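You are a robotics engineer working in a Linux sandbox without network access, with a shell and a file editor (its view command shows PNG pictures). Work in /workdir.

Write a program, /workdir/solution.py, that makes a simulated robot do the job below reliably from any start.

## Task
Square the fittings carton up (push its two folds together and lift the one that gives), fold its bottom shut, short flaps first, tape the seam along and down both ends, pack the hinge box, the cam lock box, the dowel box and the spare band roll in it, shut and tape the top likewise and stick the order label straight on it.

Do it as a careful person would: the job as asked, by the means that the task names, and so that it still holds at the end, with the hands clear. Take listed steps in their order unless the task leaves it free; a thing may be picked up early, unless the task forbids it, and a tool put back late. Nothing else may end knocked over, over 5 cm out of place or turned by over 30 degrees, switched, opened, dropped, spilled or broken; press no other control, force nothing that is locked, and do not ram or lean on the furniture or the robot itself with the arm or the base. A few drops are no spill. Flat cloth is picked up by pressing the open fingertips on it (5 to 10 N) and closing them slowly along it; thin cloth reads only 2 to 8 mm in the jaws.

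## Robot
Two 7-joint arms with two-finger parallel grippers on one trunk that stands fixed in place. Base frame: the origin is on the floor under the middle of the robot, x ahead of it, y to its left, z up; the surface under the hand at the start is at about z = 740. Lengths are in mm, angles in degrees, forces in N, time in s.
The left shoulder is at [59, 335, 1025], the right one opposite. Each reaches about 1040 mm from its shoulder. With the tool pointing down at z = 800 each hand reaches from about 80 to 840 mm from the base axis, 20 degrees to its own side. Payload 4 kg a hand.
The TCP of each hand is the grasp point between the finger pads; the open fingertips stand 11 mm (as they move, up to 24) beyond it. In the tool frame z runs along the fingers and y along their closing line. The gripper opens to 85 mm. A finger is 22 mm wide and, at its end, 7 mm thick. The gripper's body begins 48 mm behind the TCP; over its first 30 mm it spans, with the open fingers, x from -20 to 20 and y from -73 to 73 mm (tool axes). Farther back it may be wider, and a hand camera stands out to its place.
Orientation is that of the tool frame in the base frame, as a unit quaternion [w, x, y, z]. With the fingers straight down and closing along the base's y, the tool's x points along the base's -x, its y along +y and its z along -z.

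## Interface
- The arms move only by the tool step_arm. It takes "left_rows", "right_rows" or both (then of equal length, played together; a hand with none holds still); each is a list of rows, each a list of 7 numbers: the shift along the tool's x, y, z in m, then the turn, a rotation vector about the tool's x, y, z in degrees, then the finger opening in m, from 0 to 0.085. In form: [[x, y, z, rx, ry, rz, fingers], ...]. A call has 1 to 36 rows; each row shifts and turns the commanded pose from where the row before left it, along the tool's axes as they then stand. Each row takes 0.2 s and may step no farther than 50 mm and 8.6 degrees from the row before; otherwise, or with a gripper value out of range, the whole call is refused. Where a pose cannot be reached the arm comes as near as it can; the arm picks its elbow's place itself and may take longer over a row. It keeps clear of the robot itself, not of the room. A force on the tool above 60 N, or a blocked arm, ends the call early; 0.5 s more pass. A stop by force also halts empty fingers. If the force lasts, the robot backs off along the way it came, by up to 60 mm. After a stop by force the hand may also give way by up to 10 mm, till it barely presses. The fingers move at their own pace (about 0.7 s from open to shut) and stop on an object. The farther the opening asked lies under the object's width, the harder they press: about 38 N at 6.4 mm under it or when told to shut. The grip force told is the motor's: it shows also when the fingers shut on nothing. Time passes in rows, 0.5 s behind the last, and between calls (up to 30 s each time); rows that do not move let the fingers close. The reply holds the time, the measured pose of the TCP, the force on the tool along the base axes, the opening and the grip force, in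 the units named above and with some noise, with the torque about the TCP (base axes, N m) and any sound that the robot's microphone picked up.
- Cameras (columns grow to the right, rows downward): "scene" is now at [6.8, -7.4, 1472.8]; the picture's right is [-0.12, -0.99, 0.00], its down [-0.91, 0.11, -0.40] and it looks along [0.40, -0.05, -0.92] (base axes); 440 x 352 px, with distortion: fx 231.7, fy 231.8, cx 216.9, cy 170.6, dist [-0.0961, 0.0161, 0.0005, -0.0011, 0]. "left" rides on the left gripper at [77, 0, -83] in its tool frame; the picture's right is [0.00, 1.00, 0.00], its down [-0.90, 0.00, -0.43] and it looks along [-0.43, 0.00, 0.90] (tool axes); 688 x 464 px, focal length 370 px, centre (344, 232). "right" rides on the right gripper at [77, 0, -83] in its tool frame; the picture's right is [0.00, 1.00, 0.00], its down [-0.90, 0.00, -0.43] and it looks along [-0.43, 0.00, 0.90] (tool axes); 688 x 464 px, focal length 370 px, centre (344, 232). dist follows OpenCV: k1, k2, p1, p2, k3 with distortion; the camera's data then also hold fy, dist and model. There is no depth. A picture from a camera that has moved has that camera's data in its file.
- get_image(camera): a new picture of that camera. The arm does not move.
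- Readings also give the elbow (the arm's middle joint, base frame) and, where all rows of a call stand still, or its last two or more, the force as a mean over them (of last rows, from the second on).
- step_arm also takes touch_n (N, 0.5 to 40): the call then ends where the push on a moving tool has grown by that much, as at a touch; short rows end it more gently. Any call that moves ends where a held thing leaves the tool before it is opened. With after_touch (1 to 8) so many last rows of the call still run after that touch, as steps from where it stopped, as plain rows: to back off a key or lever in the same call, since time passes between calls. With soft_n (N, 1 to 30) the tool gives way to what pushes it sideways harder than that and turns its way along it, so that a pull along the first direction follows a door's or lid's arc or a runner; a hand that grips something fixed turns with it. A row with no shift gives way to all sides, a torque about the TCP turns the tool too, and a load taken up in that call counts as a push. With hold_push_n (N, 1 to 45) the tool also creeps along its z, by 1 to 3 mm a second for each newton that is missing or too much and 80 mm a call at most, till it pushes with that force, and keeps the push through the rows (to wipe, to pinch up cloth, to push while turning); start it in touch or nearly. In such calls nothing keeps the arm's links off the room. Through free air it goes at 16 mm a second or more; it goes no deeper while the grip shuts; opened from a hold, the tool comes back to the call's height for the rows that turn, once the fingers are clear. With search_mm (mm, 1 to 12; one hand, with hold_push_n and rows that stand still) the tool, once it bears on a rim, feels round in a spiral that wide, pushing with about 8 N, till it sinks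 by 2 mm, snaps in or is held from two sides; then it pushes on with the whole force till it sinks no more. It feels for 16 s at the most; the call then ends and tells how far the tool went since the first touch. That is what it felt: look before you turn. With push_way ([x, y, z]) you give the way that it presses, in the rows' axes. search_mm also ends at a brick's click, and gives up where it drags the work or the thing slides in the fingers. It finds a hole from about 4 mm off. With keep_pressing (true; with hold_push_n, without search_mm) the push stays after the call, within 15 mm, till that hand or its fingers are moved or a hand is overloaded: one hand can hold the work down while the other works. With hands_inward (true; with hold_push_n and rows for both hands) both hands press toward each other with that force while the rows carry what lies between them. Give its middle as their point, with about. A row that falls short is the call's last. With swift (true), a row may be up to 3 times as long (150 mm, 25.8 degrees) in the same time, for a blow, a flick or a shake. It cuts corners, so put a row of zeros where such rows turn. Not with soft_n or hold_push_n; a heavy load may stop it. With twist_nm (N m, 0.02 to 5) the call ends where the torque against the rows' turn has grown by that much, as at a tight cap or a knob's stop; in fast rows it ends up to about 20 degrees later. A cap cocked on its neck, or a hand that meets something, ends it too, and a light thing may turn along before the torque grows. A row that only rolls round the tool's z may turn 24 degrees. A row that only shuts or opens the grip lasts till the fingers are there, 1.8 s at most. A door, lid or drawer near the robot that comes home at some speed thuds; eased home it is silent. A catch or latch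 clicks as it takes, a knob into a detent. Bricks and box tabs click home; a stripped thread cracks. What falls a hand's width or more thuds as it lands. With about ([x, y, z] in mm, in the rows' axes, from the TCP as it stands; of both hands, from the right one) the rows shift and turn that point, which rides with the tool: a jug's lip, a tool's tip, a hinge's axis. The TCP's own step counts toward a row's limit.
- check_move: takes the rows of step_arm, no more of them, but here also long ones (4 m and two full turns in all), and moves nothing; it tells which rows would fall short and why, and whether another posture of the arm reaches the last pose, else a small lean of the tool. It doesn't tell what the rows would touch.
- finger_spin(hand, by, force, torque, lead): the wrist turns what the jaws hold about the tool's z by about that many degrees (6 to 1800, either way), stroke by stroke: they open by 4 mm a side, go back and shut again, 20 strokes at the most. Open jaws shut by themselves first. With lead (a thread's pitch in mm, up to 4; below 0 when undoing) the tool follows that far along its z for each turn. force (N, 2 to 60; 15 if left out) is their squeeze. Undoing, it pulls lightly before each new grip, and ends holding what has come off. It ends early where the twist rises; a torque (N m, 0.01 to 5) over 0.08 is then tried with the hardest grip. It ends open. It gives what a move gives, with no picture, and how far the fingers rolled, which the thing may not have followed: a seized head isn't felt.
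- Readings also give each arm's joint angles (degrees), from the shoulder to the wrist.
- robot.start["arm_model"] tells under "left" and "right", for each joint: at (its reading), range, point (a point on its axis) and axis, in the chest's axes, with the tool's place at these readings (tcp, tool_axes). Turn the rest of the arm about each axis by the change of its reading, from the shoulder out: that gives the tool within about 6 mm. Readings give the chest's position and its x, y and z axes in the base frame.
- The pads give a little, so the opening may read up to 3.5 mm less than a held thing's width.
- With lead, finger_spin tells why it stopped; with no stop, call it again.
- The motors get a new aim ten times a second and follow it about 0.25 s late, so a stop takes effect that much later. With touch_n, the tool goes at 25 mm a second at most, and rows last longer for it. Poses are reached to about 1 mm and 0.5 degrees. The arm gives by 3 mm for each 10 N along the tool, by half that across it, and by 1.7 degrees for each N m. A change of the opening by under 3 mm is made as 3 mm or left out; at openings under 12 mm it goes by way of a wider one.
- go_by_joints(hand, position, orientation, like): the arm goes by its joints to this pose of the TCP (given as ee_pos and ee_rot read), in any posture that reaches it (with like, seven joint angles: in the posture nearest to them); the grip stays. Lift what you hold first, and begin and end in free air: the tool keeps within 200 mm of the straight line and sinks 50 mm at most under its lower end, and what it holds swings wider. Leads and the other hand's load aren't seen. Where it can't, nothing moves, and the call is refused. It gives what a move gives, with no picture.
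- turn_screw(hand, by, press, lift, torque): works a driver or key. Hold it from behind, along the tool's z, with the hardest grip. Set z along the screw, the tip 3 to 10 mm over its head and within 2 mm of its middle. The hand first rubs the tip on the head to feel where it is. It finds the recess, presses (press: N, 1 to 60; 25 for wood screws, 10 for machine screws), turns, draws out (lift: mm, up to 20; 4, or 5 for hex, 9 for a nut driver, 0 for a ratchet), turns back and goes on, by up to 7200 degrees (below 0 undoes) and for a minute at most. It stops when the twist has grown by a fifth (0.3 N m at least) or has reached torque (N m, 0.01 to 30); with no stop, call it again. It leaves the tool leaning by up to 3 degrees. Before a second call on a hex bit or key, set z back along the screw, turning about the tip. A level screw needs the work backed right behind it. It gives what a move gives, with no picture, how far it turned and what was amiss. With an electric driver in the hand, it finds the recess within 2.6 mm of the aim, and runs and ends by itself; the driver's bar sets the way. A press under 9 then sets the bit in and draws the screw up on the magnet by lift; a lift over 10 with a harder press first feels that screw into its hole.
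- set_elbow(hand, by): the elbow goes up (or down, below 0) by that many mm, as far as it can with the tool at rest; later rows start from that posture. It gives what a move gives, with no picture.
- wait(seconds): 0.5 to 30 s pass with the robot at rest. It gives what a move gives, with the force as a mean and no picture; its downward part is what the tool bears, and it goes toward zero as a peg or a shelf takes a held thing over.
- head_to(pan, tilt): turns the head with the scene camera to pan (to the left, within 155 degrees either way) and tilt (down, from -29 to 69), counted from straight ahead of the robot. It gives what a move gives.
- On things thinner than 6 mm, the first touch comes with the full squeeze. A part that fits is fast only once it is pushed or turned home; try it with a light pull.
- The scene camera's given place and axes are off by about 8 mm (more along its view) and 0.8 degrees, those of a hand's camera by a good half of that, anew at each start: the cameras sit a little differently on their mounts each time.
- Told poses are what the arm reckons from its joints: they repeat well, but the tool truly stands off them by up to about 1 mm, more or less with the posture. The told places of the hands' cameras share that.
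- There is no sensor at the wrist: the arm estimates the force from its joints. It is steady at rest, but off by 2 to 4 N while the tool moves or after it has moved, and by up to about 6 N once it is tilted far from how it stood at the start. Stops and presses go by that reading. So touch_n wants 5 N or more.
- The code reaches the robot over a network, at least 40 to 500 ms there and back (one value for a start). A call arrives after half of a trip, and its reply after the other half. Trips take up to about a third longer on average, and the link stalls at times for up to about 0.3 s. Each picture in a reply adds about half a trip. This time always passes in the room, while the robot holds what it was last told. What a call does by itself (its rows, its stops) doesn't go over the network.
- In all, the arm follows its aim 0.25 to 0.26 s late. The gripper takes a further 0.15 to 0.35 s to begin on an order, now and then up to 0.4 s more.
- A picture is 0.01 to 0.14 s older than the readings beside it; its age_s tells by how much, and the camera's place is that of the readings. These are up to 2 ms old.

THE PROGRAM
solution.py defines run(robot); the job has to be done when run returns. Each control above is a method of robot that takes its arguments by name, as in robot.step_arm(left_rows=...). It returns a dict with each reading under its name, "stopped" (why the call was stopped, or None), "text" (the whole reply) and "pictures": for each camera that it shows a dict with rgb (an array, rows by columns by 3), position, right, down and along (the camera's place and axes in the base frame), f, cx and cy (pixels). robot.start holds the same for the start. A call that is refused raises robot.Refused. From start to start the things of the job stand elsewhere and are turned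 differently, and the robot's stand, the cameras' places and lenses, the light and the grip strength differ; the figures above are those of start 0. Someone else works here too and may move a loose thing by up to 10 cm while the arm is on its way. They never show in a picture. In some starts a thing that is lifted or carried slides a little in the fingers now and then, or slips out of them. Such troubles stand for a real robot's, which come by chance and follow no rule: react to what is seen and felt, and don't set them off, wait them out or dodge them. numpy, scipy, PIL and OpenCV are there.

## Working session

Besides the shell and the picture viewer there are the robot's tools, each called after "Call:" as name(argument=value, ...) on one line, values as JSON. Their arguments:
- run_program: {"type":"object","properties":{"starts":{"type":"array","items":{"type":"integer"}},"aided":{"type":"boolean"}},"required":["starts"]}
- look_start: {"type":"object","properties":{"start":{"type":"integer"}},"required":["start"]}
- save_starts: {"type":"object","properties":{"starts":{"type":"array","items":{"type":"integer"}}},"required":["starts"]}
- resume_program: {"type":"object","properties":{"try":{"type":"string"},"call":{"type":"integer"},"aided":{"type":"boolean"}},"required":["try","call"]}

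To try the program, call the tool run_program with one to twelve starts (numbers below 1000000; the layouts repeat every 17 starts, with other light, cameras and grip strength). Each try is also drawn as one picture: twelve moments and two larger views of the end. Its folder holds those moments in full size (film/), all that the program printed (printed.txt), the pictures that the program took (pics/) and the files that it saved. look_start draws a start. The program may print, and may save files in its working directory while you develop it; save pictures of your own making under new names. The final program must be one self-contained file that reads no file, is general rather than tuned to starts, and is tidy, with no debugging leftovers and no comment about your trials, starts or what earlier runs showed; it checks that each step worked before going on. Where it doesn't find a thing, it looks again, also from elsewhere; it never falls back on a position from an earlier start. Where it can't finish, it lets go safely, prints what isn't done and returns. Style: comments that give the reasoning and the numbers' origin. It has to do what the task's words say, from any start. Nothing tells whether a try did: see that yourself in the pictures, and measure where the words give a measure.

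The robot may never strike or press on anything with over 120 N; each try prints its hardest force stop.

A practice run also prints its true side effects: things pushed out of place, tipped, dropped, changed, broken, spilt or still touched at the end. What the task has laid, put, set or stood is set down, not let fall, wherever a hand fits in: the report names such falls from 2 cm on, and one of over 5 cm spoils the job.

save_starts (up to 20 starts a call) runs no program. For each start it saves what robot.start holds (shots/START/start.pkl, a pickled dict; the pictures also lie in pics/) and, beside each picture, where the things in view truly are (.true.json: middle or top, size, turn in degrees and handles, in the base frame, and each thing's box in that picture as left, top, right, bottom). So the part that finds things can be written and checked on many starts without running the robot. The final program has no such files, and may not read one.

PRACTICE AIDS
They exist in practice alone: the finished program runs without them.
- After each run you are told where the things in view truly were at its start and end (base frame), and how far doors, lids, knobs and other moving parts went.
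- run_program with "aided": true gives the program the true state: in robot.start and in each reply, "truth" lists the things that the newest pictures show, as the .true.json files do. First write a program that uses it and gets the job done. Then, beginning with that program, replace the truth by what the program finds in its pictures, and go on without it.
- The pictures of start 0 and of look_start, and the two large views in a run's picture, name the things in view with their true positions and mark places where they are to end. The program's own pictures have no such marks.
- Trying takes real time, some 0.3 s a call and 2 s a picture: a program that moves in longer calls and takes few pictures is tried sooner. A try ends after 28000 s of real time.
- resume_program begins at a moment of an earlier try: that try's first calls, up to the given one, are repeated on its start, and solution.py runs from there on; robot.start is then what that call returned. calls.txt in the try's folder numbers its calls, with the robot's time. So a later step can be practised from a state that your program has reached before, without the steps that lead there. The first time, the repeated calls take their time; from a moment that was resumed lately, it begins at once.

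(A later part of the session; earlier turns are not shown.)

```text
truly, at the start (base frame, mm): fittings carton middle [543.0, 95.0, 742.0], turned -115.0 degrees; hinge box middle [621.0, 279.0, 757.0], turned -155.0 degrees; fittings carton inside top [505.0, 112.0, 818.0], turned -115.0 degrees; cam lock box middle [577.0, 385.0, 755.0], turned 93.0 degrees; dowel box middle [428.0, 321.0, 756.0], turned -18.0 degrees; spare band roll middle [471.0, 446.0, 751.0], turned -24.0 degrees; order label middle [439.0, -446.0, 815.0], turned -92.0 degrees; fittings carton back bottom flap middle [402.0, -6.0, 751.0], turned to 0.0 degrees (shut 90.0, open 0.0); fittings carton back wall middle [480.0, -42.0, 751.0], turned to 178.0 degrees (shut 90.0, open 0.0); fittings carton front bottom flap middle [464.0, 131.0, 742.0], turned to 0.0 degrees (shut 90.0, open 0.0); fittings carton back top flap middle [559.0, -78.0, 751.0], turned to 0.0 degrees (shut 90.0, open 0.0); fittings carton left bottom flap middle [483.0, 161.0, 748.0], turned to 0.0 degrees (shut 90.0, open 0.0); fittings carton left wall middle [557.0, 127.0, 748.0], turned to 2.0 degrees (shut 90.0, open 0.0); fittings carton front top flap middle [621.0, 59.0, 742.0], turned to 0.0 degrees (shut 90.0, open 0.0); fittings carton left top flap middle [632.0, 92.0, 748.0], turned to 0.0 degrees (shut 90.0, open 0.0); red tape gun middle [568.0, -270.0, 769.0], turned 15.0 degrees
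truly, at the end (base frame, mm): fittings carton middle [554.0, 255.0, 790.0], turned -10.0 degrees; order label middle [552.0, 222.0, 840.0], turned -102.0 degrees; fittings carton front top flap middle [548.0, 217.0, 838.0], turned to 90.3 degrees (shut 90.0, open 0.0); fittings carton left top flap middle [469.0, 192.0, 834.0], turned to 90.0 degrees (shut 90.0, open 0.0); order label dispenser middle [489.0, -448.0, 777.0], turned -92.0 degrees; fittings carton back top flap middle [535.0, 141.0, 838.0], turned to 90.2 degrees (shut 90.0, open 0.0); fittings carton left wall middle [431.0, 198.0, 790.0], turned to 89.5 degrees (shut 90.0, open 0.0); red tape gun middle [569.0, -268.0, 769.0], turned 14.0 degrees; fittings carton back wall middle [529.0, 103.0, 790.0], turned to 90.5 degrees (shut 90.0, open 0.0)
truly, parts that move: fittings carton back bottom flap turns from 90 (shut) to 0 (open) degrees: 0 at the start, 0 to 90.3 on the way, 90 at the end; fittings carton back wall turns from 90 (shut) to 0 (open) degrees: 178 at the start, 45 to 178 on the way, 90.5 at the end; fittings carton front bottom flap turns from 90 (shut) to 0 (open) degrees: 0 at the start, 0 to 90.6 on the way, 90 at the end; fittings carton back top flap turns from 90 (shut) to 0 (open) degrees: 0 at the start, -1 to 90.7 on the way, 90.2 at the end; fittings carton left bottom flap turns from 90 (shut) to 0 (open) degrees: 0 at the start, 0 to 133.5 on the way, 89.7 at the end; fittings carton left wall turns from 90 (shut) to 0 (open) degrees: 2 at the start, 2 to 135 on the way, 89.5 at the end; fittings carton front top flap turns from 90 (shut) to 0 (open) degrees: 0 at the start, -0.6 to 90.3 on the way, 90.3 at the end; fittings carton left top flap turns from 90 (shut) to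 0 (open) degrees: 0 at the start, 0 to 126.9 on the way, 90 at the end
The carton is packed, taped and labelled.

start 55: the program ran to its end; ended at 1154 s after 497 calls; force stops 0; side effects: none; picture: runs/061_start55/film.png
truly, at the start (base frame, mm): fittings carton middle [629.0, 211.0, 742.0], turned -83.0 degrees; hinge box middle [844.0, 366.0, 757.0], turned -37.0 degrees; fittings carton inside top [587.0, 206.0, 818.0], turned -83.0 degrees; cam lock box middle [747.0, 531.0, 755.0], turned 127.0 degrees; dowel box middle [624.0, 387.0, 756.0], turned -2.0 degrees; spare band roll middle [651.0, 558.0, 751.0], turned 14.0 degrees; order label middle [643.0, -290.0, 815.0], turned -121.0 degrees; fittings carton back bottom flap middle [561.0, 52.0, 751.0], turned to 0.0 degrees (shut 90.0, open 0.0); fittings carton right bottom flap middle [569.0, 18.0, 744.0], turned to -0.0 degrees (shut 90.0, open 0.0); fittings carton left bottom flap middle [543.0, 236.0, 748.0], turned to 0.0 degrees (shut 90.0, open 0.0); fittings carton left wall middle [625.0, 246.0, 748.0], turned to 2.0 degrees (shut 90.0, open 0.0); fittings carton front bottom flap middle [544.0, 201.0, 742.0], turned to 0.0 degrees (shut 90.0, open 0.0); fittings carton back wall middle [647.0, 62.0, 751.0], turned to 178.0 degrees (shut 90.0, open 0.0); fittings carton left top flap middle [707.0, 256.0, 748.0], turned to 0.0 degrees (shut 90.0, open 0.0); fittings carton front top flap middle [715.0, 221.0, 742.0], turned to 0.0 degrees (shut 90.0, open 0.0)
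truly, at the end (base frame, mm): fittings carton middle [650.0, 213.0, 790.0], turned -15.0 degrees; order label middle [642.0, 180.0, 840.0], turned -105.0 degrees; order label dispenser middle [686.0, -316.0, 777.0], turned -121.0 degrees; fittings carton left top flap middle [558.0, 158.0, 834.0], turned to 90.0 degrees (shut 90.0, open 0.0); fittings carton front top flap middle [640.0, 176.0, 838.0], turned to 90.3 degrees (shut 90.0, open 0.0); fittings carton left wall middle [521.0, 167.0, 790.0], turned to 90.1 degrees (shut 90.0, open 0.0); fittings carton back top flap middle [619.0, 101.0, 838.0], turned to 90.2 degrees (shut 90.0, open 0.0); red tape gun middle [712.0, -134.0, 769.0], turned -4.0 degrees
truly, parts that move: fittings carton back bottom flap turns from 90 (shut) to 0 (open) degrees: 0 at the start, 0 to 90.3 on the way, 90 at the end; fittings carton right bottom flap turns from 90 (shut) to 0 (open) degrees: -0 at the start, -0 to 126.2 on the way, 89.7 at the end; fittings carton left bottom flap turns from 90 (shut) to 0 (open) degrees: 0 at the start, 0 to 128 on the way, 89.7 at the end; fittings carton left wall turns from 90 (shut) to 0 (open) degrees: 2 at the start, 2 to 135 on the way, 90.1 at the end; fittings carton front bottom flap turns from 90 (shut) to 0 (open) degrees: 0 at the start, 0 to 90.6 on the way, 90 at the end; fittings carton back wall turns from 90 (shut) to 0 (open) degrees: 178 at the start, 45 to 178 on the way, 89.9 at the end; fittings carton left top flap turns from 90 (shut) to 0 (open) degrees: 0 at the start, 0 to 125.5 on the way, 90 at the end; fittings carton front top flap turns from 90 (shut) to 0 (open) degrees: 0 at the start, -1.3 to 90.3 on the way, 90.3 at the end
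The carton is packed, taped and labelled.

start 56: the program ran to its end; ended at 1556 s after 634 calls; force stops 0; side effects: none; picture: runs/061_start56/film.png
truly, at the start (base frame, mm): fittings carton middle [515.0, 65.0, 742.0], turned -90.0 degrees; hinge box middle [670.0, 341.0, 757.0], turned -20.0 degrees; fittings carton inside top [473.0, 65.0, 818.0], turned -90.0 degrees; cam lock box middle [541.0, 293.0, 755.0], turned 177.0 degrees; dowel box middle [457.0, 289.0, 756.0], turned 104.0 degrees; spare band roll middle [473.0, 387.0, 751.0], turned -56.0 degrees; order label middle [552.0, -450.0, 815.0], turned -90.0 degrees; fittings carton back bottom flap middle [429.0, -85.0, 751.0], turned to 0.0 degrees (shut 90.0, open 0.0); fittings carton back wall middle [515.0, -85.0, 751.0], turned to 178.0 degrees (shut 90.0, open 0.0); fittings carton back top flap middle [601.0, -85.0, 751.0], turned to 0.0 degrees (shut 90.0, open 0.0); fittings carton left wall middle [515.0, 100.0, 748.0], turned to 2.0 degrees (shut 90.0, open 0.0); fittings carton front bottom flap middle [429.0, 65.0, 742.0], turned to 0.0 degrees (shut 90.0, open 0.0); fittings carton left bottom flap middle [433.0, 100.0, 748.0], turned to 0.0 degrees (shut 90.0, open 0.0); fittings carton left top flap middle [597.0, 100.0, 748.0], turned to 0.0 degrees (shut 90.0, open 0.0); red tape gun middle [538.0, -295.0, 769.0], turned 0.0 degrees; fittings carton front top flap middle [601.0, 65.0, 742.0], turned to 0.0 degrees (shut 90.0, open 0.0)
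truly, at the end (base frame, mm): fittings carton middle [545.0, 255.0, 790.0], turned -9.0 degrees; order label middle [540.0, 218.0, 840.0], turned -98.0 degrees; fittings carton front top flap middle [539.0, 217.0, 838.0], turned to 90.3 degrees (shut 90.0, open 0.0); fittings carton left top flap middle [460.0, 191.0, 834.0], turned to 90.0 degrees (shut 90.0, open 0.0); fittings carton back top flap middle [527.0, 140.0, 838.0], turned to 90.2 degrees (shut 90.0, open 0.0); order label dispenser middle [602.0, -450.0, 777.0], turned -90.0 degrees; fittings carton left wall middle [422.0, 196.0, 790.0], turned to 89.8 degrees (shut 90.0, open 0.0); red tape gun middle [538.0, -294.0, 769.0], turned 0.0 degrees; fittings carton back wall middle [521.0, 103.0, 790.0], turned to 90.2 degrees (shut 90.0, open 0.0)
truly, parts that move: fittings carton back bottom flap turns from 90 (shut) to 0 (open) degrees: 0 at the start, 0 to 90.3 on the way, 90 at the end; fittings carton back wall turns from 90 (shut) to 0 (open) degrees: 178 at the start, 45 to 178 on the way, 90.2 at the end; fittings carton back top flap turns from 90 (shut) to 0 (open) degrees: 0 at the start, -0.8 to 90.6 on the way, 90.2 at the end; fittings carton left wall turns from 90 (shut) to 0 (open) degrees: 2 at the start, 2 to 135 on the way, 89.8 at the end; fittings carton front bottom flap turns from 90 (shut) to 0 (open) degrees: 0 at the start, 0 to 90.7 on the way, 90 at the end; fittings carton left bottom flap turns from 90 (shut) to 0 (open) degrees: 0 at the start, 0 to 128.8 on the way, 89.7 at the end; fittings carton left top flap turns from 90 (shut) to 0 (open) degrees: 0 at the start, 0 to 129.3 on the way, 90 at the end; fittings carton front top flap turns from 90 (shut) to 0 (open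) degrees: 0 at the start, -0.8 to 90.3 on the way, 90.3 at the end
Trying to tape the top: the tape gun slipped out of the fingers.
Trying to tape the top: the carton is not as expected.
The carton is packed, taped and labelled.

start 57: the program ran to its end; ended at 1310 s after 533 calls; force stops 0; side effects: none; picture: runs/061_start57/film.png
truly, at the start (base frame, mm): fittings carton middle [622.0, 161.0, 742.0], turned -85.0 degrees; hinge box middle [733.0, 573.0, 757.0], turned -28.0 degrees; fittings carton inside top [581.0, 158.0, 818.0], turned -85.0 degrees; cam lock box middle [801.0, 186.0, 755.0], turned 51.0 degrees; dowel box middle [619.0, 356.0, 756.0], turned -68.0 degrees; spare band roll middle [515.0, 408.0, 751.0], turned 169.0 degrees; order label middle [542.0, -347.0, 815.0], turned -100.0 degrees; fittings carton back bottom flap middle [549.0, 5.0, 751.0], turned to 0.0 degrees (shut 90.0, open 0.0); fittings carton left bottom flap middle [537.0, 189.0, 748.0], turned to 0.0 degrees (shut 90.0, open 0.0); fittings carton front bottom flap middle [536.0, 154.0, 742.0], turned to 0.0 degrees (shut 90.0, open 0.0); fittings carton back wall middle [635.0, 12.0, 751.0], turned to 178.0 degrees (shut 90.0, open 0.0); fittings carton left wall middle [620.0, 196.0, 748.0], turned to 2.0 degrees (shut 90.0, open 0.0); red tape gun middle [610.0, -174.0, 769.0], turned 5.0 degrees; fittings carton left top flap middle [702.0, 203.0, 748.0], turned to 0.0 degrees (shut 90.0, open 0.0); fittings carton front top flap middle [709.0, 168.0, 742.0], turned to 0.0 degrees (shut 90.0, open 0.0); fittings carton back top flap middle [721.0, 19.0, 751.0], turned to 0.0 degrees (shut 90.0, open 0.0)
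truly, at the end (base frame, mm): fittings carton middle [612.0, 252.0, 790.0], turned -15.0 degrees; order label middle [605.0, 220.0, 840.0], turned -105.0 degrees; fittings carton left top flap middle [522.0, 197.0, 834.0], turned to 90.0 degrees (shut 90.0, open 0.0); fittings carton front top flap middle [602.0, 215.0, 838.0], turned to 90.3 degrees (shut 90.0, open 0.0); order label dispenser middle [591.0, -356.0, 777.0], turned -100.0 degrees; fittings carton left wall middle [485.0, 206.0, 790.0], turned to 89.3 degrees (shut 90.0, open 0.0); fittings carton back top flap middle [584.0, 140.0, 838.0], turned to 90.2 degrees (shut 90.0, open 0.0); red tape gun middle [610.0, -174.0, 769.0], turned 4.0 degrees; fittings carton back wall middle [574.0, 103.0, 790.0], turned to 90.7 degrees (shut 90.0, open 0.0)
truly, parts that move: fittings carton back bottom flap turns from 90 (shut) to 0 (open) degrees: 0 at the start, 0 to 90.3 on the way, 90 at the end; fittings carton left bottom flap turns from 90 (shut) to 0 (open) degrees: 0 at the start, 0 to 125.1 on the way, 89.7 at the end; fittings carton front bottom flap turns from 90 (shut) to 0 (open) degrees: 0 at the start, 0 to 90.6 on the way, 90 at the end; fittings carton back wall turns from 90 (shut) to 0 (open) degrees: 178 at the start, 45 to 178 on the way, 90.7 at the end; fittings carton left wall turns from 90 (shut) to 0 (open) degrees: 2 at the start, 2 to 135 on the way, 89.3 at the end; fittings carton left top flap turns from 90 (shut) to 0 (open) degrees: 0 at the start, 0 to 129.1 on the way, 90 at the end; fittings carton front top flap turns from 90 (shut) to 0 (open) degrees: 0 at the start, -0.8 to 90.3 on the way, 90.3 at the end; fittings carton back top flap turns from 90 (shut) to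 0 (open) degrees: 0 at the start, -0.6 to 90.6 on the way, 90.2 at the end
The carton is packed, taped and labelled.

start 60: the program ran to its end; ended at 1189 s after 499 calls; force stops 0; side effects: none; picture: runs/061_start60/film.png
truly, at the start (base frame, mm): fittings carton middle [685.0, 231.0, 742.0], turned -94.0 degrees; hinge box middle [732.0, 509.0, 757.0], turned 8.0 degrees; fittings carton inside top [643.0, 233.0, 818.0], turned -94.0 degrees; cam lock box middle [624.0, 459.0, 755.0], turned -88.0 degrees; dowel box middle [540.0, 439.0, 756.0], turned -41.0 degrees; spare band roll middle [541.0, 609.0, 751.0], turned -155.0 degrees; order label middle [733.0, -338.0, 815.0], turned -76.0 degrees; fittings carton right bottom flap middle [591.0, 51.0, 744.0], turned to -0.0 degrees (shut 90.0, open 0.0); fittings carton back bottom flap middle [589.0, 87.0, 751.0], turned to 0.0 degrees (shut 90.0, open 0.0); fittings carton left bottom flap middle [605.0, 271.0, 748.0], turned to 0.0 degrees (shut 90.0, open 0.0); fittings carton front bottom flap middle [599.0, 236.0, 742.0], turned to 0.0 degrees (shut 90.0, open 0.0); fittings carton back wall middle [675.0, 81.0, 751.0], turned to 178.0 degrees (shut 90.0, open 0.0); fittings carton left wall middle [687.0, 266.0, 748.0], turned to 2.0 degrees (shut 90.0, open 0.0); red tape gun middle [663.0, -150.0, 769.0], turned -9.0 degrees
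truly, at the end (base frame, mm): fittings carton middle [635.0, 235.0, 790.0], turned -15.0 degrees; order label middle [632.0, 202.0, 840.0], turned -105.0 degrees; fittings carton left top flap middle [546.0, 180.0, 834.0], turned to 90.0 degrees (shut 90.0, open 0.0); fittings carton front top flap middle [625.0, 198.0, 838.0], turned to 90.3 degrees (shut 90.0, open 0.0); fittings carton left wall middle [509.0, 188.0, 790.0], turned to 88.3 degrees (shut 90.0, open 0.0); fittings carton back top flap middle [609.0, 122.0, 838.0], turned to 90.2 degrees (shut 90.0, open 0.0); red tape gun middle [664.0, -151.0, 769.0], turned -8.0 degrees; order label dispenser middle [782.0, -325.0, 777.0], turned -76.0 degrees; fittings carton back wall middle [600.0, 85.0, 790.0], turned to 91.7 degrees (shut 90.0, open 0.0)
truly, parts that move: fittings carton right bottom flap turns from 90 (shut) to 0 (open) degrees: -0 at the start, -0 to 125.4 on the way, 89.7 at the end; fittings carton back bottom flap turns from 90 (shut) to 0 (open) degrees: 0 at the start, 0 to 90.3 on the way, 90 at the end; fittings carton left bottom flap turns from 90 (shut) to 0 (open) degrees: 0 at the start, 0 to 128.3 on the way, 89.7 at the end; fittings carton front bottom flap turns from 90 (shut) to 0 (open) degrees: 0 at the start, 0 to 90.5 on the way, 90 at the end; fittings carton back wall turns from 90 (shut) to 0 (open) degrees: 178 at the start, 45 to 178 on the way, 91.7 at the end; fittings carton left wall turns from 90 (shut) to 0 (open) degrees: 2 at the start, 2 to 135 on the way, 88.3 at the end; fittings carton left top flap turns from 90 (shut) to 0 (open) degrees: 0 at the start, 0 to 128.5 on the way, 90 at the end; fittings carton back top flap turns from 90 (shut) to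 0 (open) degrees: 0 at the start, -0.8 to 90.5 on the way, 90.2 at the end
The carton is packed, taped and labelled.

start 66: the program ran to its end; ended at 1317 s after 561 calls; force stops 0; side effects: none; picture: runs/061_start66/film.png
truly, at the start (base frame, mm): fittings carton middle [528.0, 55.0, 742.0], turned -87.0 degrees; hinge box middle [788.0, 189.0, 757.0], turned 3.0 degrees; fittings carton inside top [485.0, 53.0, 818.0], turned -87.0 degrees; cam lock box middle [637.0, 233.0, 755.0], turned -61.0 degrees; dowel box middle [769.0, 91.0, 756.0], turned -174.0 degrees; spare band roll middle [527.0, 336.0, 751.0], turned 178.0 degrees; order label middle [555.0, -514.0, 815.0], turned -71.0 degrees; fittings carton back wall middle [535.0, -95.0, 751.0], turned to 178.0 degrees (shut 90.0, open 0.0); fittings carton back bottom flap middle [449.0, -99.0, 751.0], turned to 0.0 degrees (shut 90.0, open 0.0); fittings carton back top flap middle [621.0, -90.0, 751.0], turned to 0.0 degrees (shut 90.0, open 0.0); red tape gun middle [652.0, -331.0, 769.0], turned 1.0 degrees; fittings carton front bottom flap middle [441.0, 51.0, 742.0], turned to 0.0 degrees (shut 90.0, open 0.0); fittings carton front top flap middle [614.0, 60.0, 742.0], turned to 0.0 degrees (shut 90.0, open 0.0); fittings carton left wall middle [526.0, 90.0, 748.0], turned to 2.0 degrees (shut 90.0, open 0.0); fittings carton left bottom flap middle [443.0, 86.0, 748.0], turned to 0.0 degrees (shut 90.0, open 0.0); fittings carton left top flap middle [608.0, 94.0, 748.0], turned to 0.0 degrees (shut 90.0, open 0.0)
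truly, at the end (base frame, mm): fittings carton middle [631.0, 213.0, 790.0], turned -20.0 degrees; order label middle [621.0, 182.0, 840.0], turned -112.0 degrees; fittings carton left top flap middle [535.0, 166.0, 834.0], turned to 90.0 degrees (shut 90.0, open 0.0); fittings carton front top flap middle [618.0, 177.0, 838.0], turned to 90.3 degrees (shut 90.0, open 0.0); fittings carton left wall middle [499.0, 179.0, 790.0], turned to 89.9 degrees (shut 90.0, open 0.0); fittings carton back top flap middle [591.0, 104.0, 838.0], turned to 90.2 degrees (shut 90.0, open 0.0); order label dispenser middle [603.0, -498.0, 777.0], turned -71.0 degrees; red tape gun middle [656.0, -329.0, 769.0], turned 1.0 degrees; fittings carton back wall middle [578.0, 68.0, 790.0], turned to 90.1 degrees (shut 90.0, open 0.0)
truly, parts that move: fittings carton back wall turns from 90 (shut) to 0 (open) degrees: 178 at the start, 45 to 178 on the way, 90.1 at the end; fittings carton back bottom flap turns from 90 (shut) to 0 (open) degrees: 0 at the start, 0 to 90.3 on the way, 90 at the end; fittings carton back top flap turns from 90 (shut) to 0 (open) degrees: 0 at the start, -0.9 to 90.7 on the way, 90.2 at the end; fittings carton front bottom flap turns from 90 (shut) to 0 (open) degrees: 0 at the start, 0 to 90.6 on the way, 90 at the end; fittings carton front top flap turns from 90 (shut) to 0 (open) degrees: 0 at the start, -1 to 90.3 on the way, 90.3 at the end; fittings carton left wall turns from 90 (shut) to 0 (open) degrees: 2 at the start, 2 to 135 on the way, 89.9 at the end; fittings carton left bottom flap turns from 90 (shut) to 0 (open) degrees: 0 at the start, 0 to 126.7 on the way, 89.7 at the end; fittings carton left top flap turns from 90 (shut) to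 0 (open) degrees: 0 at the start, 0 to 128.1 on the way, 90 at the end
The carton is packed, taped and labelled.

start 68: the program ran to its end; ended at 1008 s after 414 calls; force stops 0; side effects: none; picture: runs/061_start68/film.png
truly, at the start (base frame, mm): fittings carton middle [473.0, 12.0, 742.0], turned -90.0 degrees; hinge box middle [522.0, 175.0, 757.0], turned -174.0 degrees; fittings carton inside top [431.0, 12.0, 818.0], turned -90.0 degrees; cam lock box middle [488.0, 298.0, 755.0], turned -155.0 degrees; dowel box middle [366.0, 214.0, 756.0], turned -96.0 degrees; spare band roll middle [653.0, 152.0, 751.0], turned -107.0 degrees; order label middle [492.0, -499.0, 815.0], turned -77.0 degrees; red tape gun middle [502.0, -309.0, 769.0], turned 0.0 degrees; fittings carton back wall middle [474.0, -138.0, 751.0], turned to 178.0 degrees (shut 90.0, open 0.0); fittings carton back top flap middle [561.0, -137.0, 751.0], turned to 0.0 degrees (shut 90.0, open 0.0); fittings carton back bottom flap middle [388.0, -139.0, 751.0], turned to 0.0 degrees (shut 90.0, open 0.0); fittings carton left wall middle [473.0, 47.0, 748.0], turned to 2.0 degrees (shut 90.0, open 0.0); fittings carton left top flap middle [555.0, 48.0, 748.0], turned to 0.0 degrees (shut 90.0, open 0.0); fittings carton front top flap middle [560.0, 13.0, 742.0], turned to 0.0 degrees (shut 90.0, open 0.0); fittings carton left bottom flap middle [391.0, 46.0, 748.0], turned to 0.0 degrees (shut 90.0, open 0.0); fittings carton front bottom flap middle [387.0, 11.0, 742.0], turned to 0.0 degrees (shut 90.0, open 0.0)
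truly, at the end (base frame, mm): fittings carton middle [487.0, 83.0, 864.0], turned -15.0 degrees; hinge box middle [580.0, 419.0, 757.0], turned -180.0 degrees; fittings carton inside top [507.0, 157.0, 906.0], turned -15.0 degrees; cam lock box middle [462.0, 431.0, 755.0], turned -180.0 degrees; dowel box middle [367.0, 324.0, 756.0], turned 0.0 degrees; spare band roll middle [365.0, 421.0, 751.0], turned -107.0 degrees; order label middle [492.0, -499.0, 815.0], turned -77.0 degrees; fittings carton back bottom flap middle [521.0, 193.0, 912.0], turned to 90.3 degrees (shut 90.0, open 0.0); fittings carton left bottom flap middle [438.0, 175.0, 908.0], turned to 90.0 degrees (shut 90.0, open 0.0); fittings carton back wall middle [531.0, 230.0, 864.0], turned to 91.9 degrees (shut 90.0, open 0.0); fittings carton front bottom flap middle [497.0, 120.0, 912.0], turned to 90.3 degrees (shut 90.0, open 0.0); fittings carton right bottom flap middle [580.0, 138.0, 908.0], turned to 90.0 degrees (shut 90.0, open 0.0); fittings carton left wall middle [401.0, 186.0, 864.0], turned to 88.1 degrees (shut 90.0, open 0.0); fittings carton right wall middle [617.0, 127.0, 864.0], turned to 88.1 degrees (shut 90.0, open 0.0); order label dispenser middle [541.0, -488.0, 777.0], turned -77.0 degrees; red tape gun middle [501.0, -309.0, 769.0], turned 0.0 degrees
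truly, parts that move: fittings carton back wall turns from 90 (shut) to 0 (open) degrees: 178 at the start, 45 to 178 on the way, 91.9 at the end; fittings carton back top flap turns from 90 (shut) to 0 (open) degrees: 0 at the start, -0.5 to 0.8 on the way, 0.4 at the end; fittings carton back bottom flap turns from 90 (shut) to 0 (open) degrees: 0 at the start, -0.1 to 90.3 on the way, 90.3 at the end; fittings carton left wall turns from 90 (shut) to 0 (open) degrees: 2 at the start, 2 to 135 on the way, 88.1 at the end; fittings carton left top flap turns from 90 (shut) to 0 (open) degrees: 0 at the start, 0 to 0 on the way, -0 at the end; fittings carton front top flap turns from 90 (shut) to 0 (open) degrees: 0 at the start, -0.7 to 2.8 on the way, 1.1 at the end; fittings carton left bottom flap turns from 90 (shut) to 0 (open) degrees: 0 at the start, 0 to 124.1 on the way, 90 at the end; fittings carton front bottom flap turns from 90 (shut) to 0 (open) degrees: 0 at the start, 0 to 90.5 on the way, 90.3 at the end
Trying to tape the bottom: the tape gun slipped out of the fingers.
Trying to tape the bottom: the carton is not as expected.
Trying to tape the bottom: the carton is not as expected.
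Trying to tape the bottom: the carton is not as expected.
Trying to tape the bottom: the carton is not as expected.
Trying to tape the bottom: the carton is not as expected.
Not done: tape the bottom; turn it over; stand it upright; pack it and fold the short top flaps; fold the long top flaps; tape the top; stick the label on.

start 69: the program ran to its end; ended at 1437 s after 527 calls; force stops 0; side effects: none; picture: runs/061_start69/film.png
truly, at the start (base frame, mm): fittings carton middle [520.0, 139.0, 742.0], turned -33.0 degrees; hinge box middle [747.0, 512.0, 757.0], turned 147.0 degrees; fittings carton inside top [497.0, 104.0, 818.0], turned -33.0 degrees; cam lock box middle [571.0, 311.0, 755.0], turned 144.0 degrees; dowel box middle [562.0, 412.0, 756.0], turned -104.0 degrees; spare band roll middle [612.0, 570.0, 751.0], turned 129.0 degrees; order label middle [489.0, -318.0, 815.0], turned -114.0 degrees; fittings carton left top flap middle [535.0, 227.0, 748.0], turned to 0.0 degrees (shut 90.0, open 0.0); fittings carton left bottom flap middle [446.0, 89.0, 748.0], turned to 0.0 degrees (shut 90.0, open 0.0); fittings carton front top flap middle [567.0, 212.0, 742.0], turned to 0.0 degrees (shut 90.0, open 0.0); fittings carton front bottom flap middle [473.0, 67.0, 742.0], turned to 0.0 degrees (shut 90.0, open 0.0); fittings carton left wall middle [490.0, 158.0, 748.0], turned to 2.0 degrees (shut 90.0, open 0.0); red tape gun middle [557.0, -135.0, 769.0], turned 7.0 degrees; fittings carton back bottom flap middle [599.0, -15.0, 751.0], turned to 0.0 degrees (shut 90.0, open 0.0); fittings carton back wall middle [646.0, 58.0, 751.0], turned to 178.0 degrees (shut 90.0, open 0.0); fittings carton back top flap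 middle [693.0, 130.0, 751.0], turned to 0.0 degrees (shut 90.0, open 0.0)
truly, at the end (base frame, mm): fittings carton middle [616.0, 231.0, 790.0], turned -20.0 degrees; order label middle [606.0, 199.0, 840.0], turned -111.0 degrees; order label dispenser middle [535.0, -339.0, 777.0], turned -114.0 degrees; fittings carton left top flap middle [521.0, 184.0, 834.0], turned to 90.0 degrees (shut 90.0, open 0.0); fittings carton front top flap middle [603.0, 195.0, 838.0], turned to 90.3 degrees (shut 90.0, open 0.0); fittings carton left wall middle [485.0, 197.0, 790.0], turned to 89.4 degrees (shut 90.0, open 0.0); red tape gun middle [558.0, -133.0, 769.0], turned 7.0 degrees; fittings carton back top flap middle [578.0, 122.0, 838.0], turned to 90.2 degrees (shut 90.0, open 0.0); fittings carton back wall middle [565.0, 86.0, 790.0], turned to 90.6 degrees (shut 90.0, open 0.0)
truly, parts that move: fittings carton left top flap turns from 90 (shut) to 0 (open) degrees: 0 at the start, 0 to 127.4 on the way, 90 at the end; fittings carton left bottom flap turns from 90 (shut) to 0 (open) degrees: 0 at the start, 0 to 122.1 on the way, 89.7 at the end; fittings carton front top flap turns from 90 (shut) to 0 (open) degrees: 0 at the start, -0.6 to 90.3 on the way, 90.3 at the end; fittings carton front bottom flap turns from 90 (shut) to 0 (open) degrees: 0 at the start, 0 to 90.6 on the way, 90 at the end; fittings carton left wall turns from 90 (shut) to 0 (open) degrees: 2 at the start, 2 to 135 on the way, 89.4 at the end; fittings carton back bottom flap turns from 90 (shut) to 0 (open) degrees: 0 at the start, 0 to 90.3 on the way, 90 at the end; fittings carton back wall turns from 90 (shut) to 0 (open) degrees: 178 at the start, 45 to 178 on the way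, 90.6 at the end; fittings carton back top flap turns from 90 (shut) to 0 (open) degrees: 0 at the start, -0.3 to 90.6 on the way, 90.2 at the end
The carton is packed, taped and labelled.

start 76: the program ran to its end; ended at 1608 s after 679 calls; force stops 0; side effects: none; picture: runs/061_start76/film.png
truly, at the start (base frame, mm): fittings carton middle [502.0, 29.0, 742.0], turned -82.0 degrees; hinge box middle [740.0, 222.0, 757.0], turned 64.0 degrees; fittings carton inside top [460.0, 23.0, 818.0], turned -82.0 degrees; cam lock box middle [708.0, 51.0, 755.0], turned 13.0 degrees; dowel box middle [589.0, 316.0, 756.0], turned -89.0 degrees; spare band roll middle [452.0, 199.0, 751.0], turned 42.0 degrees; order label middle [568.0, -467.0, 815.0], turned -111.0 degrees; fittings carton back wall middle [522.0, -120.0, 751.0], turned to 178.0 degrees (shut 90.0, open 0.0); fittings carton back bottom flap middle [437.0, -132.0, 751.0], turned to 0.0 degrees (shut 90.0, open 0.0); fittings carton back top flap middle [608.0, -108.0, 751.0], turned to 0.0 degrees (shut 90.0, open 0.0); red tape gun middle [590.0, -280.0, 769.0], turned 2.0 degrees; fittings carton front bottom flap middle [417.0, 17.0, 742.0], turned to 0.0 degrees (shut 90.0, open 0.0); fittings carton left bottom flap middle [416.0, 52.0, 748.0], turned to 0.0 degrees (shut 90.0, open 0.0); fittings carton front top flap middle [588.0, 40.0, 742.0], turned to 0.0 degrees (shut 90.0, open 0.0); fittings carton left wall middle [497.0, 63.0, 748.0], turned to 2.0 degrees (shut 90.0, open 0.0); fittings carton left top flap middle [579.0, 74.0, 748.0], turned to 0.0 degrees (shut 90.0, open 0.0)
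truly, at the end (base frame, mm): fittings carton middle [618.0, 254.0, 790.0], turned -15.0 degrees; order label middle [614.0, 220.0, 840.0], turned -104.0 degrees; fittings carton left top flap middle [530.0, 199.0, 834.0], turned to 90.0 degrees (shut 90.0, open 0.0); fittings carton front top flap middle [609.0, 217.0, 838.0], turned to 90.3 degrees (shut 90.0, open 0.0); fittings carton left wall middle [493.0, 208.0, 790.0], turned to 88.2 degrees (shut 90.0, open 0.0); fittings carton back top flap middle [594.0, 141.0, 838.0], turned to 90.2 degrees (shut 90.0, open 0.0); order label dispenser middle [615.0, -486.0, 777.0], turned -111.0 degrees; red tape gun middle [592.0, -279.0, 769.0], turned 1.0 degrees; fittings carton back wall middle [584.0, 105.0, 790.0], turned to 91.8 degrees (shut 90.0, open 0.0); fittings carton right wall middle [709.0, 151.0, 790.0], turned to 88.2 degrees (shut 90.0, open 0.0)
truly, parts that move: fittings carton back wall turns from 90 (shut) to 0 (open) degrees: 178 at the start, 45 to 178 on the way, 91.8 at the end; fittings carton back bottom flap turns from 90 (shut) to 0 (open) degrees: 0 at the start, 0 to 90.3 on the way, 90 at the end; fittings carton back top flap turns from 90 (shut) to 0 (open) degrees: 0 at the start, -0.5 to 90.5 on the way, 90.2 at the end; fittings carton front bottom flap turns from 90 (shut) to 0 (open) degrees: 0 at the start, 0 to 90.5 on the way, 90 at the end; fittings carton left bottom flap turns from 90 (shut) to 0 (open) degrees: 0 at the start, 0 to 127.9 on the way, 89.7 at the end; fittings carton front top flap turns from 90 (shut) to 0 (open) degrees: 0 at the start, -0.8 to 90.3 on the way, 90.3 at the end; fittings carton left wall turns from 90 (shut) to 0 (open) degrees: 2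 at the start, 2 to 135 on the way, 88.2 at the end; fittings carton left top flap turns from 90 (shut) to 0 (open) degrees: 0 at the start, 0 to 125.9 on the way, 90 at the end
Trying to square the carton up: the cam lock box slipped out of the fingers.
Trying to tape the bottom: the tape gun slipped out of the fingers.
Trying to pack it and fold the short top flaps: the cam lock box slipped out of the fingers.
The carton is packed, taped and labelled.
```

```bash
cd /workdir; diff -r src src_060 && echo same; grep -n -m1 -B12 -A75 '!!' runs/061_start68/log.txt | grep -v "by_joints\|let_go" | sed 's/ # t.*//; s/^[0-9]*[-:]//' | cut -c1-175
```

```text
same
223 tape_seam:1529  r[212 224 963] e[-0 -0 -2] F[1 2 -4] g22/32 | 485,82,864 y-15 t90 W 88 88 91 B 90 90 90 90 T 0 . . . 
224 roll:1485  r[218 222 964] e[-5 1 -1] F[-6 3 -3] g22/32 | 486,82,864 y-15 t90 W 88 88 91 B 90 90 90 90 T 0 . . .  rip 
225 tape_end:1499  r[218 222 929] e[-3 0 -1] F[-5 4 -3] g22/32 | 486,82,864 y-15 t90 W 88 88 91 B 90 90 90 90 T 0 . . .  rip, rip 
226 tape_seam:1531  r[260 212 995] e[-1 -1 -1] F[-2 2 -5] g22/32 | 487,82,864 y-15 t90 W 88 88 91 B 90 90 90 90 T 0 . . . 
227 tape_seam:1534  r[297 203 1025] e[-1 0 -1] F[-2 2 -4] g22/31 | 487,82,864 y-15 t90 W 88 88 91 B 90 90 90 90 T 0 . . .  snap 
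228 tape_seam:1537  r[305 201 1038] e[0 -0 -1] F[-1 1 -5] g22/32 | 487,82,864 y-15 t90 W 88 88 91 B 90 90 90 90 T 0 . . . 
229 tape_seam:1538  r[328 195 1154] e[-2 -0 0] F[2 2 -6] g22/32 | 487,82,864 y-15 t90 W 88 88 91 B 90 90 90 90 T 0 . . . 
230 tape_seam:1539  l[525 222 962] e[0 0 0] F[1 1 -4] g60/0 | 487,83,864 y-15 t90 W 88 88 91 B 90 90 90 90 T 0 . . . STOP stopped in row 3 (left hand): the held thing left the
231 tape_seam:1539  l[524 222 964] e[-0 0 -0] F[0 0 -4] g60/0 r[329 195 1154] e[-0 0 -0] F[1 1 -5] g22/32 | 487,83,864 y-15 t90 W 88 88 91 B 90 90 90 90 T 0 . . . 
232 tape_seam:1540  l[536 270 1035] e[-0 -0 1] F[1 1 -4] g60/0 | 487,83,864 y-15 t90 W 88 88 91 B 90 90 90 90 T 0 . . . 
  -> tape_seam True
233 lay_gun:1457 SLIPPED stopped in row 17 (right hand): the held thing left the tool; the commanded pose is now the measured one
!! Trying to tape the bottom: the tape gun slipped out of the fingers.
240 vantages:1024  l[486 257 1084] e[-0 -1 1] F[1 1 -2] g85/0 r[486 -450 1084] e[0 -1 0] F[0 2 -1] g85/0 | 487,83,864 y-15 t90 W 88 88 91 B 90 90 90 90 T 0 . . . 
  see carton 0.7 l+r+s sh [72 72 7 29 9 73 8 72 8 9] [508 157 864] y-15.1 form 4 [2 80 76 72 78] moved [-0 -1] -1 err [1 -0] -0.1 cpu 4.4
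  see hinge  0.9 l+r+s sh [87] [579 420 740] y0.4   moved [-0 -0] 0 err [-1 1] 0.4 cpu 0.1
  see cam lo 0.8 l+r+s sh [79] [461 432 740] y0.1   moved [2 -0] 0 err [-1 1] 0.1 cpu 0.1
  see dowel  0.9 l+r+s sh [86] [366 327 740] y0.0   moved [3 3] 0 err [-1 3] 0.0 cpu 0.1
  see spare  0.0 l+r+s sh [37 16 26 19 31 10 14 30 0 0] [363 420 740] y0.0   moved [0 0] 0 err [-2 -1] -73.0 cpu 2.3
  see order  0.8 l+r+s sh [78] [492 -499 815] y-347.1   moved [-0 -0] 0 err [0 0] -0.1 cpu 0.1
244 vantages:1024  l[457 58 1083] e[0 0 0] F[1 -0 -1] g85/0 r[456 -249 1083] e[-1 1 -0] F[1 1 -1] g85/0 | 487,83,864 y-15 t90 W 88 88 91 B 90 90 90 90 T 0 . 1 . 
  see spare  0.0 l+r+s sh [37 14 23 31 29 32 29 30 0 0] [363 420 740] y0.0   moved [0 0] 0 err [-2 -1] -73.0 cpu 2.4
248 vantages:1024  l[627 168 1082] e[0 -0 -1] F[-0 -0 -2] g85/0 r[627 -360 1083] e[0 -0 -1] F[1 2 0] g85/0 | 487,83,864 y-15 t90 W 88 88 91 B 90 90 90 90 T . 0 . . 
  see spare  0.0 l+r+s sh [40 16 16 22 15 24 39 30 0 0 0] [363 420 740] y0.0   moved [0 0] 0 err [-2 -1] -73.0 cpu 2.2
252 vantages:1024  l[346 168 1083] e[-0 -0 -0] F[0 -1 -1] g85/0 r[346 -360 1082] e[-0 -0 -1] F[-1 2 0] g85/0 | 487,83,864 y-15 t90 W 88 88 91 B 90 90 90 90 T 0 . 1 . 
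  see spare  0.8 l+r+s sh [82] [364 421 740] y26.5   moved [1 1] 26 err [-1 -0] -46.5 cpu 0.1
256 vantages:1024  l[486 258 1082] e[-0 -0 -1] F[0 -1 -2] g85/0 r[487 -449 1083] e[0 1 -0] F[-1 2 -0] g85/0 | 487,83,864 y-15 t90 W 88 88 91 B 90 . 90 90 T 0 . 1 . 
260 find_fallen_gun:1575  l[500 312 1080] e[-0 0 0] F[0 -2 -2] g85/0 | 487,83,864 y-15 t90 W 88 88 91 B 90 90 90 90 T . . . 0 
261 find_fallen_gun:1578  r[523 -319 1041] e[-0 -0 1] F[0 1 1] g85/0 | 487,83,864 y-15 t90 W 88 88 91 B 90 90 90 90 T . . . . 
263 find_fallen_gun:1578  r[523 -161 1042] e[-0 0 1] F[-0 -1 -1] g85/0 | 487,83,864 y-15 t90 W 88 88 91 B 90 90 90 90 T . . . 0 
  fallen False near [594 -240 775] sh [44 36 35 31 31] true [556 -271 769] y26 t0 cpu 12.7
266 vantages:1024  l[456 58 1083] e[-1 -0 -0] F[-1 -1 -2] g85/0 r[456 -250 1084] e[-0 -0 0] F[1 2 -1] g85/0 | 487,83,864 y-15 t90 W 88 88 91 B 90 90 90 90 T 0 . 1 . 
270 find_fallen_gun:1575  l[500 313 1080] e[-0 1 -0] F[0 -1 -2] g85/0 | 487,83,864 y-15 t90 W 88 88 91 B 90 90 90 90 T 0 . . . 
271 find_fallen_gun:1578  r[577 -314 1044] e[0 0 -1] F[0 2 -0] g85/0 | 487,83,864 y-15 t90 W 88 88 91 B 90 90 90 90 T . . . . 
273 find_fallen_gun:1578  r[485 -185 1036] e[-1 -0 -0] F[-0 0 -1] g85/0 | 487,83,864 y-15 t90 W 88 88 91 B 90 90 90 90 T 0 . . . 
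  fallen True near [602 -248 775] sh [61 44 34 29 27] [530 -304 740] y27 [28 -0 0] true [556 -271 769] y26 t0 cpu 13.4
275 pick_gun_up:1608  l[501 311 1080] e[1 -1 -0] F[1 -0 -1] g85/0 | 487,83,864 y-15 t90 W 88 88 91 B 90 90 90 90 T 0 . . . 
276 pick_gun_up:1610  r[503 -317 1026] e[0 1 0] F[0 1 0] g46/0 | 487,83,864 y-15 t90 W 88 88 91 B 90 90 90 90 T . . . . 
277 pick_gun_up:1611  r[502 -317 851] e[-1 1 0] F[-1 -0 1] g46/0 | 487,83,864 y-15 t90 W 88 88 91 B 90 90 90 90 T . . . . 
278 pick_gun_up:1611  r[502 -317 776] e[-1 0 1] F[-0 0 1] g46/0 | 487,83,864 y-15 t90 W 88 88 91 B 90 90 90 90 T . . . . 
279 pick_gun_up:1612  r[502 -317 776] e[-1 0 1] F[-0 0 0] g22/32 | 487,83,864 y-15 t90 W 88 88 91 B 90 90 90 90 T . . . . 
  lift right 0 0
280 lift_gun:1442  r[502 -317 806] e[-1 0 1] F[1 0 -5] g22/32 | 487,83,864 y-15 t90 W 88 88 91 B 90 90 90 90 T . . . . 
281 lift_gun:1443  r[504 -316 1136] e[1 1 1] F[-0 1 -6] g22/32 | 487,83,864 y-15 t90 W 88 88 91 B 90 90 90 90 T 0 . . . 
  -> pick_gun_up True
282 lay_gun:1457  r[435 -326 1138] e[1 1 1] F[-0 1 -5] g22/32 | 487,83,864 y-15 t90 W 88 88 91 B 90 90 90 90 T 0 . . . 
283 lay_gun:1463  r[434 -327 961] e[-1 0 1] F[0 -0 -5] g22/32 | 487,83,864 y-15 t90 W 88 88 91 B 90 90 90 90 T . . . . 
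284 lay_gun:1463  r[433 -327 800] e[-1 0 2] F[-0 0 -2] g22/32 | 487,83,864 y-15 t90 W 88 88 91 B 90 90 90 90 T . . . . 
285 lay_gun:1465  r[433 -327 780] e[-1 0 3] F[-0 -0 -3] g22/32 | 487,83,864 y-15 t90 W 88 88 91 B 90 90 90 90 T . . . . 
286 lay_gun:1467  r[433 -327 780] e[-1 0 3] F[0 -0 -0] g50/0 | 487,83,864 y-15 t90 W 88 88 91 B 90 90 90 90 T . . . . 
287 lay_gun:1469  r[435 -326 1020] e[1 1 3] F[0 0 -1] g50/0 | 487,83,864 y-15 t90 W 88 88 91 B 90 90 90 90 T . . . . 
  see tape g 0.9 r sh [92] [463 -327 740] y0.4   moved [-1 -0] -0 err [1 0] 0.4 cpu 0.0
== 4 tape the bottom call 288
289 hold_shut:1417  l[431 177 1054] e[-1 -1 1] F[0 0 -2] g56/0 r[465 -3 1132] e[0 1 2] F[1 0 0] g85/0 | 487,83,864 y-15 t90 W 88 88 91 B 90 90 90 90 T 0 . 1 . 
  see carton 0.0 l+r+s sh [34 34 19 12 14] [508 157 864] y-15.1 form 4 [2 80 76 72 78] moved [0 0] 0 err [1 -0] -0.1 cpu 2.1
!! Trying to tape the bottom: the carton is not as expected.
299 vantages:1024  l[487 259 1083] e[0 1 0] F[1 0 -1] g85/0 r[486 -450 1083] e[-1 -0 -0] F[-0 1 -1] g85/0 | 487,83,864 y-15 t90 W 88 88 91 B 90 90 90 90 T 0 . . . 
  see carton 0.7 l+r+s sh [74 74 9 57 28 6 35 72 9 72] [508 157 864] y-15.1 form 4 [2 80 76 73 78] moved [-0 -0] 0 err [1 -0] -0.1 cpu 4.3
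  see tape g 0.7 l+r+s sh [68 68 12 17 5] [464 -327 740] y0.6   moved [1 -0] 0  cpu 1.3
  see hinge  0.9 l+r+s sh [88] [579 420 740] y0.5   moved [-0 -0] 0 err [-1 1] 0.5 cpu 0.1
  see cam lo 0.8 l+r+s sh [79] [461 431 740] y0.2   moved [0 -0] 0 err [-1 0] 0.2 cpu 0.1
  see dowel  0.8 l+r+s sh [80] [366 327 740] y0.0   moved [-0 -0] 0 err [-1 3] 0.0 cpu 0.1
  see spare  0.5 l+r+s sh [40 37 28 38 41 53 17 37 0 0] [353 331 740] y83.2   moved [-11 -90] 57 err [-12 -90] 10.2 cpu 1.8
  see order  0.8 l+r+s sh [80] [492 -499 815] y-347.2   moved [0 -0] -0 err [0 -0] -0.2 cpu 0.1
303 vantages:1024  l[456 58 1083] e[-0 0 -0] F[1 0 -1] g85/0 r[457 -250 1083] e[1 -1 0] F[0 1 -1] g85/0 | 487,83,864 y-15 t90 W 88 88 91 B 90 90 90 90 T . . 1 . 
  see spare  0.0 l+r+s sh [0 27 37 33 17 17 20 37 27 0 33] [353 331 740] y83.2   moved [0 0] 0 err [-12 -90] 10.2 cpu 1.8
307 vantages:1024  l[626 168 1082] e[0 0 -1] F[1 -0 -1] g85/0 r[628 -359 1083] e[1 1 -0] F[0 1 -1] g85/0 | 487,83,864 y-15 t90 W 88 88 91 B 90 90 90 90 T . 0 . . 
  see spare  0.0 l+r+s sh [13 20 40 30 13 17 13 20 27 0 33] [353 331 740] y83.2   moved [0 0] 0 err [-12 -90] 10.2 cpu 1.8
311 vantages:1024  l[347 167 1083] e[0 -1 -0] F[1 -0 -1] g85/0 r[346 -361 1084] e[-0 -1 1] F[-0 2 -0] g85/0 | 487,83,864 y-15 t90 W 88 88 91 B 90 90 90 90 T 0 . 1 . 
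  see spare  0.8 l+r+s sh [32 81 36 57 17 35 41 0 23] [364 421 740] y7.5   moved [11 90] -76 err [-1 0] -65.5 cpu 1.7
== 4 tape the bottom call 314
316 hold_shut:1417  l[431 177 1053] e[-0 -0 -0] F[-0 1 -2] g56/0 r[464 -4 1130] e[-0 0 0] F[0 1 0] g85/0 | 487,83,864 y-15 t90 W 88 88 91 B 90 . 90 90 T 0 0 1 . 
```

```bash
cd /workdir; grep "see carton\|!!\|^==" runs/061_start68/log.txt | tail -22 | cut -c1-190; echo; grep "see carton\|!!\|^==\|->" runs/061_start56/log.txt | grep -m1 -B3 -A22 '!!' | grep -v gun_slide | cut -c1-190; ls runs/061_start68/o*NO*
```

```text
!! Trying to tape the bottom: the tape gun slipped out of the fingers.
  see carton 0.7 l+r+s sh [72 72 7 29 9 73 8 72 8 9] [508 157 864] y-15.1 form 4 [2 80 76 72 78] moved [-0 -1] -1 err [1 -0] -0.1 cpu 4.4
== 4 tape the bottom call 288
  see carton 0.0 l+r+s sh [34 34 19 12 14] [508 157 864] y-15.1 form 4 [2 80 76 72 78] moved [0 0] 0 err [1 -0] -0.1 cpu 2.1
!! Trying to tape the bottom: the carton is not as expected.
  see carton 0.7 l+r+s sh [74 74 9 57 28 6 35 72 9 72] [508 157 864] y-15.1 form 4 [2 80 76 73 78] moved [-0 -0] 0 err [1 -0] -0.1 cpu 4.3
== 4 tape the bottom call 314
  see carton 0.0 l+r+s sh [34 35 19 14 13] [508 157 864] y-15.1 form 4 [2 80 76 73 78] moved [0 0] 0 err [1 -0] -0.1 cpu 2.3
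!! Trying to tape the bottom: the carton is not as expected.
  see carton 0.7 l+r+s sh [74 73 11 29 29 7 73 10 34 73] [508 157 864] y-15.1 form 4 [2 80 76 73 78] moved [-0 0] -0 err [1 -0] -0.1 cpu 4.3
== 4 tape the bottom call 344
  see carton 0.0 l+r+s sh [35 35 18 13 13] [508 157 864] y-15.1 form 4 [2 80 76 73 78] moved [0 0] 0 err [1 -0] -0.1 cpu 2.2
!! Trying to tape the bottom: the carton is not as expected.
  see carton 0.7 l+r+s sh [74 73 10 20 28 7 72 8 33 72] [508 157 864] y-15.1 form 4 [2 80 76 72 77] moved [0 -0] 0 err [1 -0] -0.1 cpu 4.2
== 4 tape the bottom call 373
  see carton 0.0 l+r+s sh [36 36 17 15 12] [508 157 864] y-15.1 form 4 [2 80 76 72 77] moved [0 0] 0 err [1 -0] -0.1 cpu 2.3
!! Trying to tape the bottom: the carton is not as expected.
  see carton 0.8 l+r+s sh [75 9 74 56 30 7 73 35 22 74] [508 157 864] y-15.1 form 4 [2 80 76 72 78] moved [0 0] -0 err [1 -0] -0.1 cpu 4.4
== 4 tape the bottom call 402
  see carton 0.0 l+r+s sh [38 38 17 13 13] [508 157 864] y-15.1 form 4 [2 80 76 72 78] moved [0 0] 0 err [1 -0] -0.1 cpu 2.3
!! Trying to tape the bottom: the carton is not as expected.
!! Not done: tape the bottom; turn it over; stand it upright; pack it and fold the short top flaps; fold the long top flaps; tape the top; stick the label on.

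  -> tape_seam True
!! Trying to tape the top: the tape gun slipped out of the fingers.
  see carton 0.8 l+r+s sh [75 79 80 74 16 79 75 75 75 75] [529 178 790] y-9.3 form 9 [-0 78 76 68 72] moved [-2 -3] -0  cpu 3.4
  -> pick_gun_up True
== 9 tape the top call 510
  see carton 0.0 l+r+s sh [30 30 13 12 10] [529 178 790] y-9.3 form 9 [-0 78 76 68 72] moved [0 0] 0  cpu 1.8
!! Trying to tape the top: the carton is not as expected.
  see carton 0.8 l+r+s sh [80 80 80 74 16 76 76 77 76 76] [529 179 790] y-9.3 form 9 [-0 78 76 68 71] moved [-0 1] 0  cpu 3.4
== 9 tape the top call 524
  see carton 0.6 l+r+s sh [32 27 61 11 19] [533 181 790] y-8.7 form 9 [0 81 74 62 56] moved [4 2] 1  cpu 1.8
  -> tape_seam True
== 10 stick the label on call 585
  see carton 0.7 l+s sh [67 68 70 4 29] [534 179 790] y-8.7 form 10 [0 90 90 90 90] moved [1 -2] -0  cpu 1.1
  -> bare_seam 0.0 0.0
  -> label_spot [534 179 790] y-9
  see carton 0.7 r+s sh [72 72 71 23 23] [531 179 790] y-8.9 form 10 [-0 90 90 90 90] moved [-3 -1] -0  cpu 1.2
  see carton 0.9 r+s sh [85] [530 178 790] y-8.9 form 10 [-0 90 90 90 90] moved [-1 -0] 0  cpu 0.2
  -> find_label [539 218 839] y-8
!! The carton is packed, taped and labelled.
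runs/061_start68/o243_spa_NO.jpg
runs/061_start68/o247_spa_NO.jpg
runs/061_start68/o251_spa_NO.jpg
runs/061_start68/o264_fal_NO.jpg
runs/061_start68/o293_car_NO.jpg
runs/061_start68/o306_spa_NO.jpg
runs/061_start68/o310_spa_NO.jpg
runs/061_start68/o321_car_NO.jpg
runs/061_start68/o331_spa_NO.jpg
runs/061_start68/o336_spa_NO.jpg
runs/061_start68/o340_spa_NO.jpg
runs/061_start68/o350_car_NO.jpg
runs/061_start68/o360_spa_NO.jpg
runs/061_start68/o365_spa_NO.jpg
runs/061_start68/o369_spa_NO.jpg
runs/061_start68/o379_car_NO.jpg
runs/061_start68/o389_spa_NO.jpg
runs/061_start68/o394_spa_NO.jpg
runs/061_start68/o398_spa_NO.jpg
runs/061_start68/o408_car_NO.jpg
```

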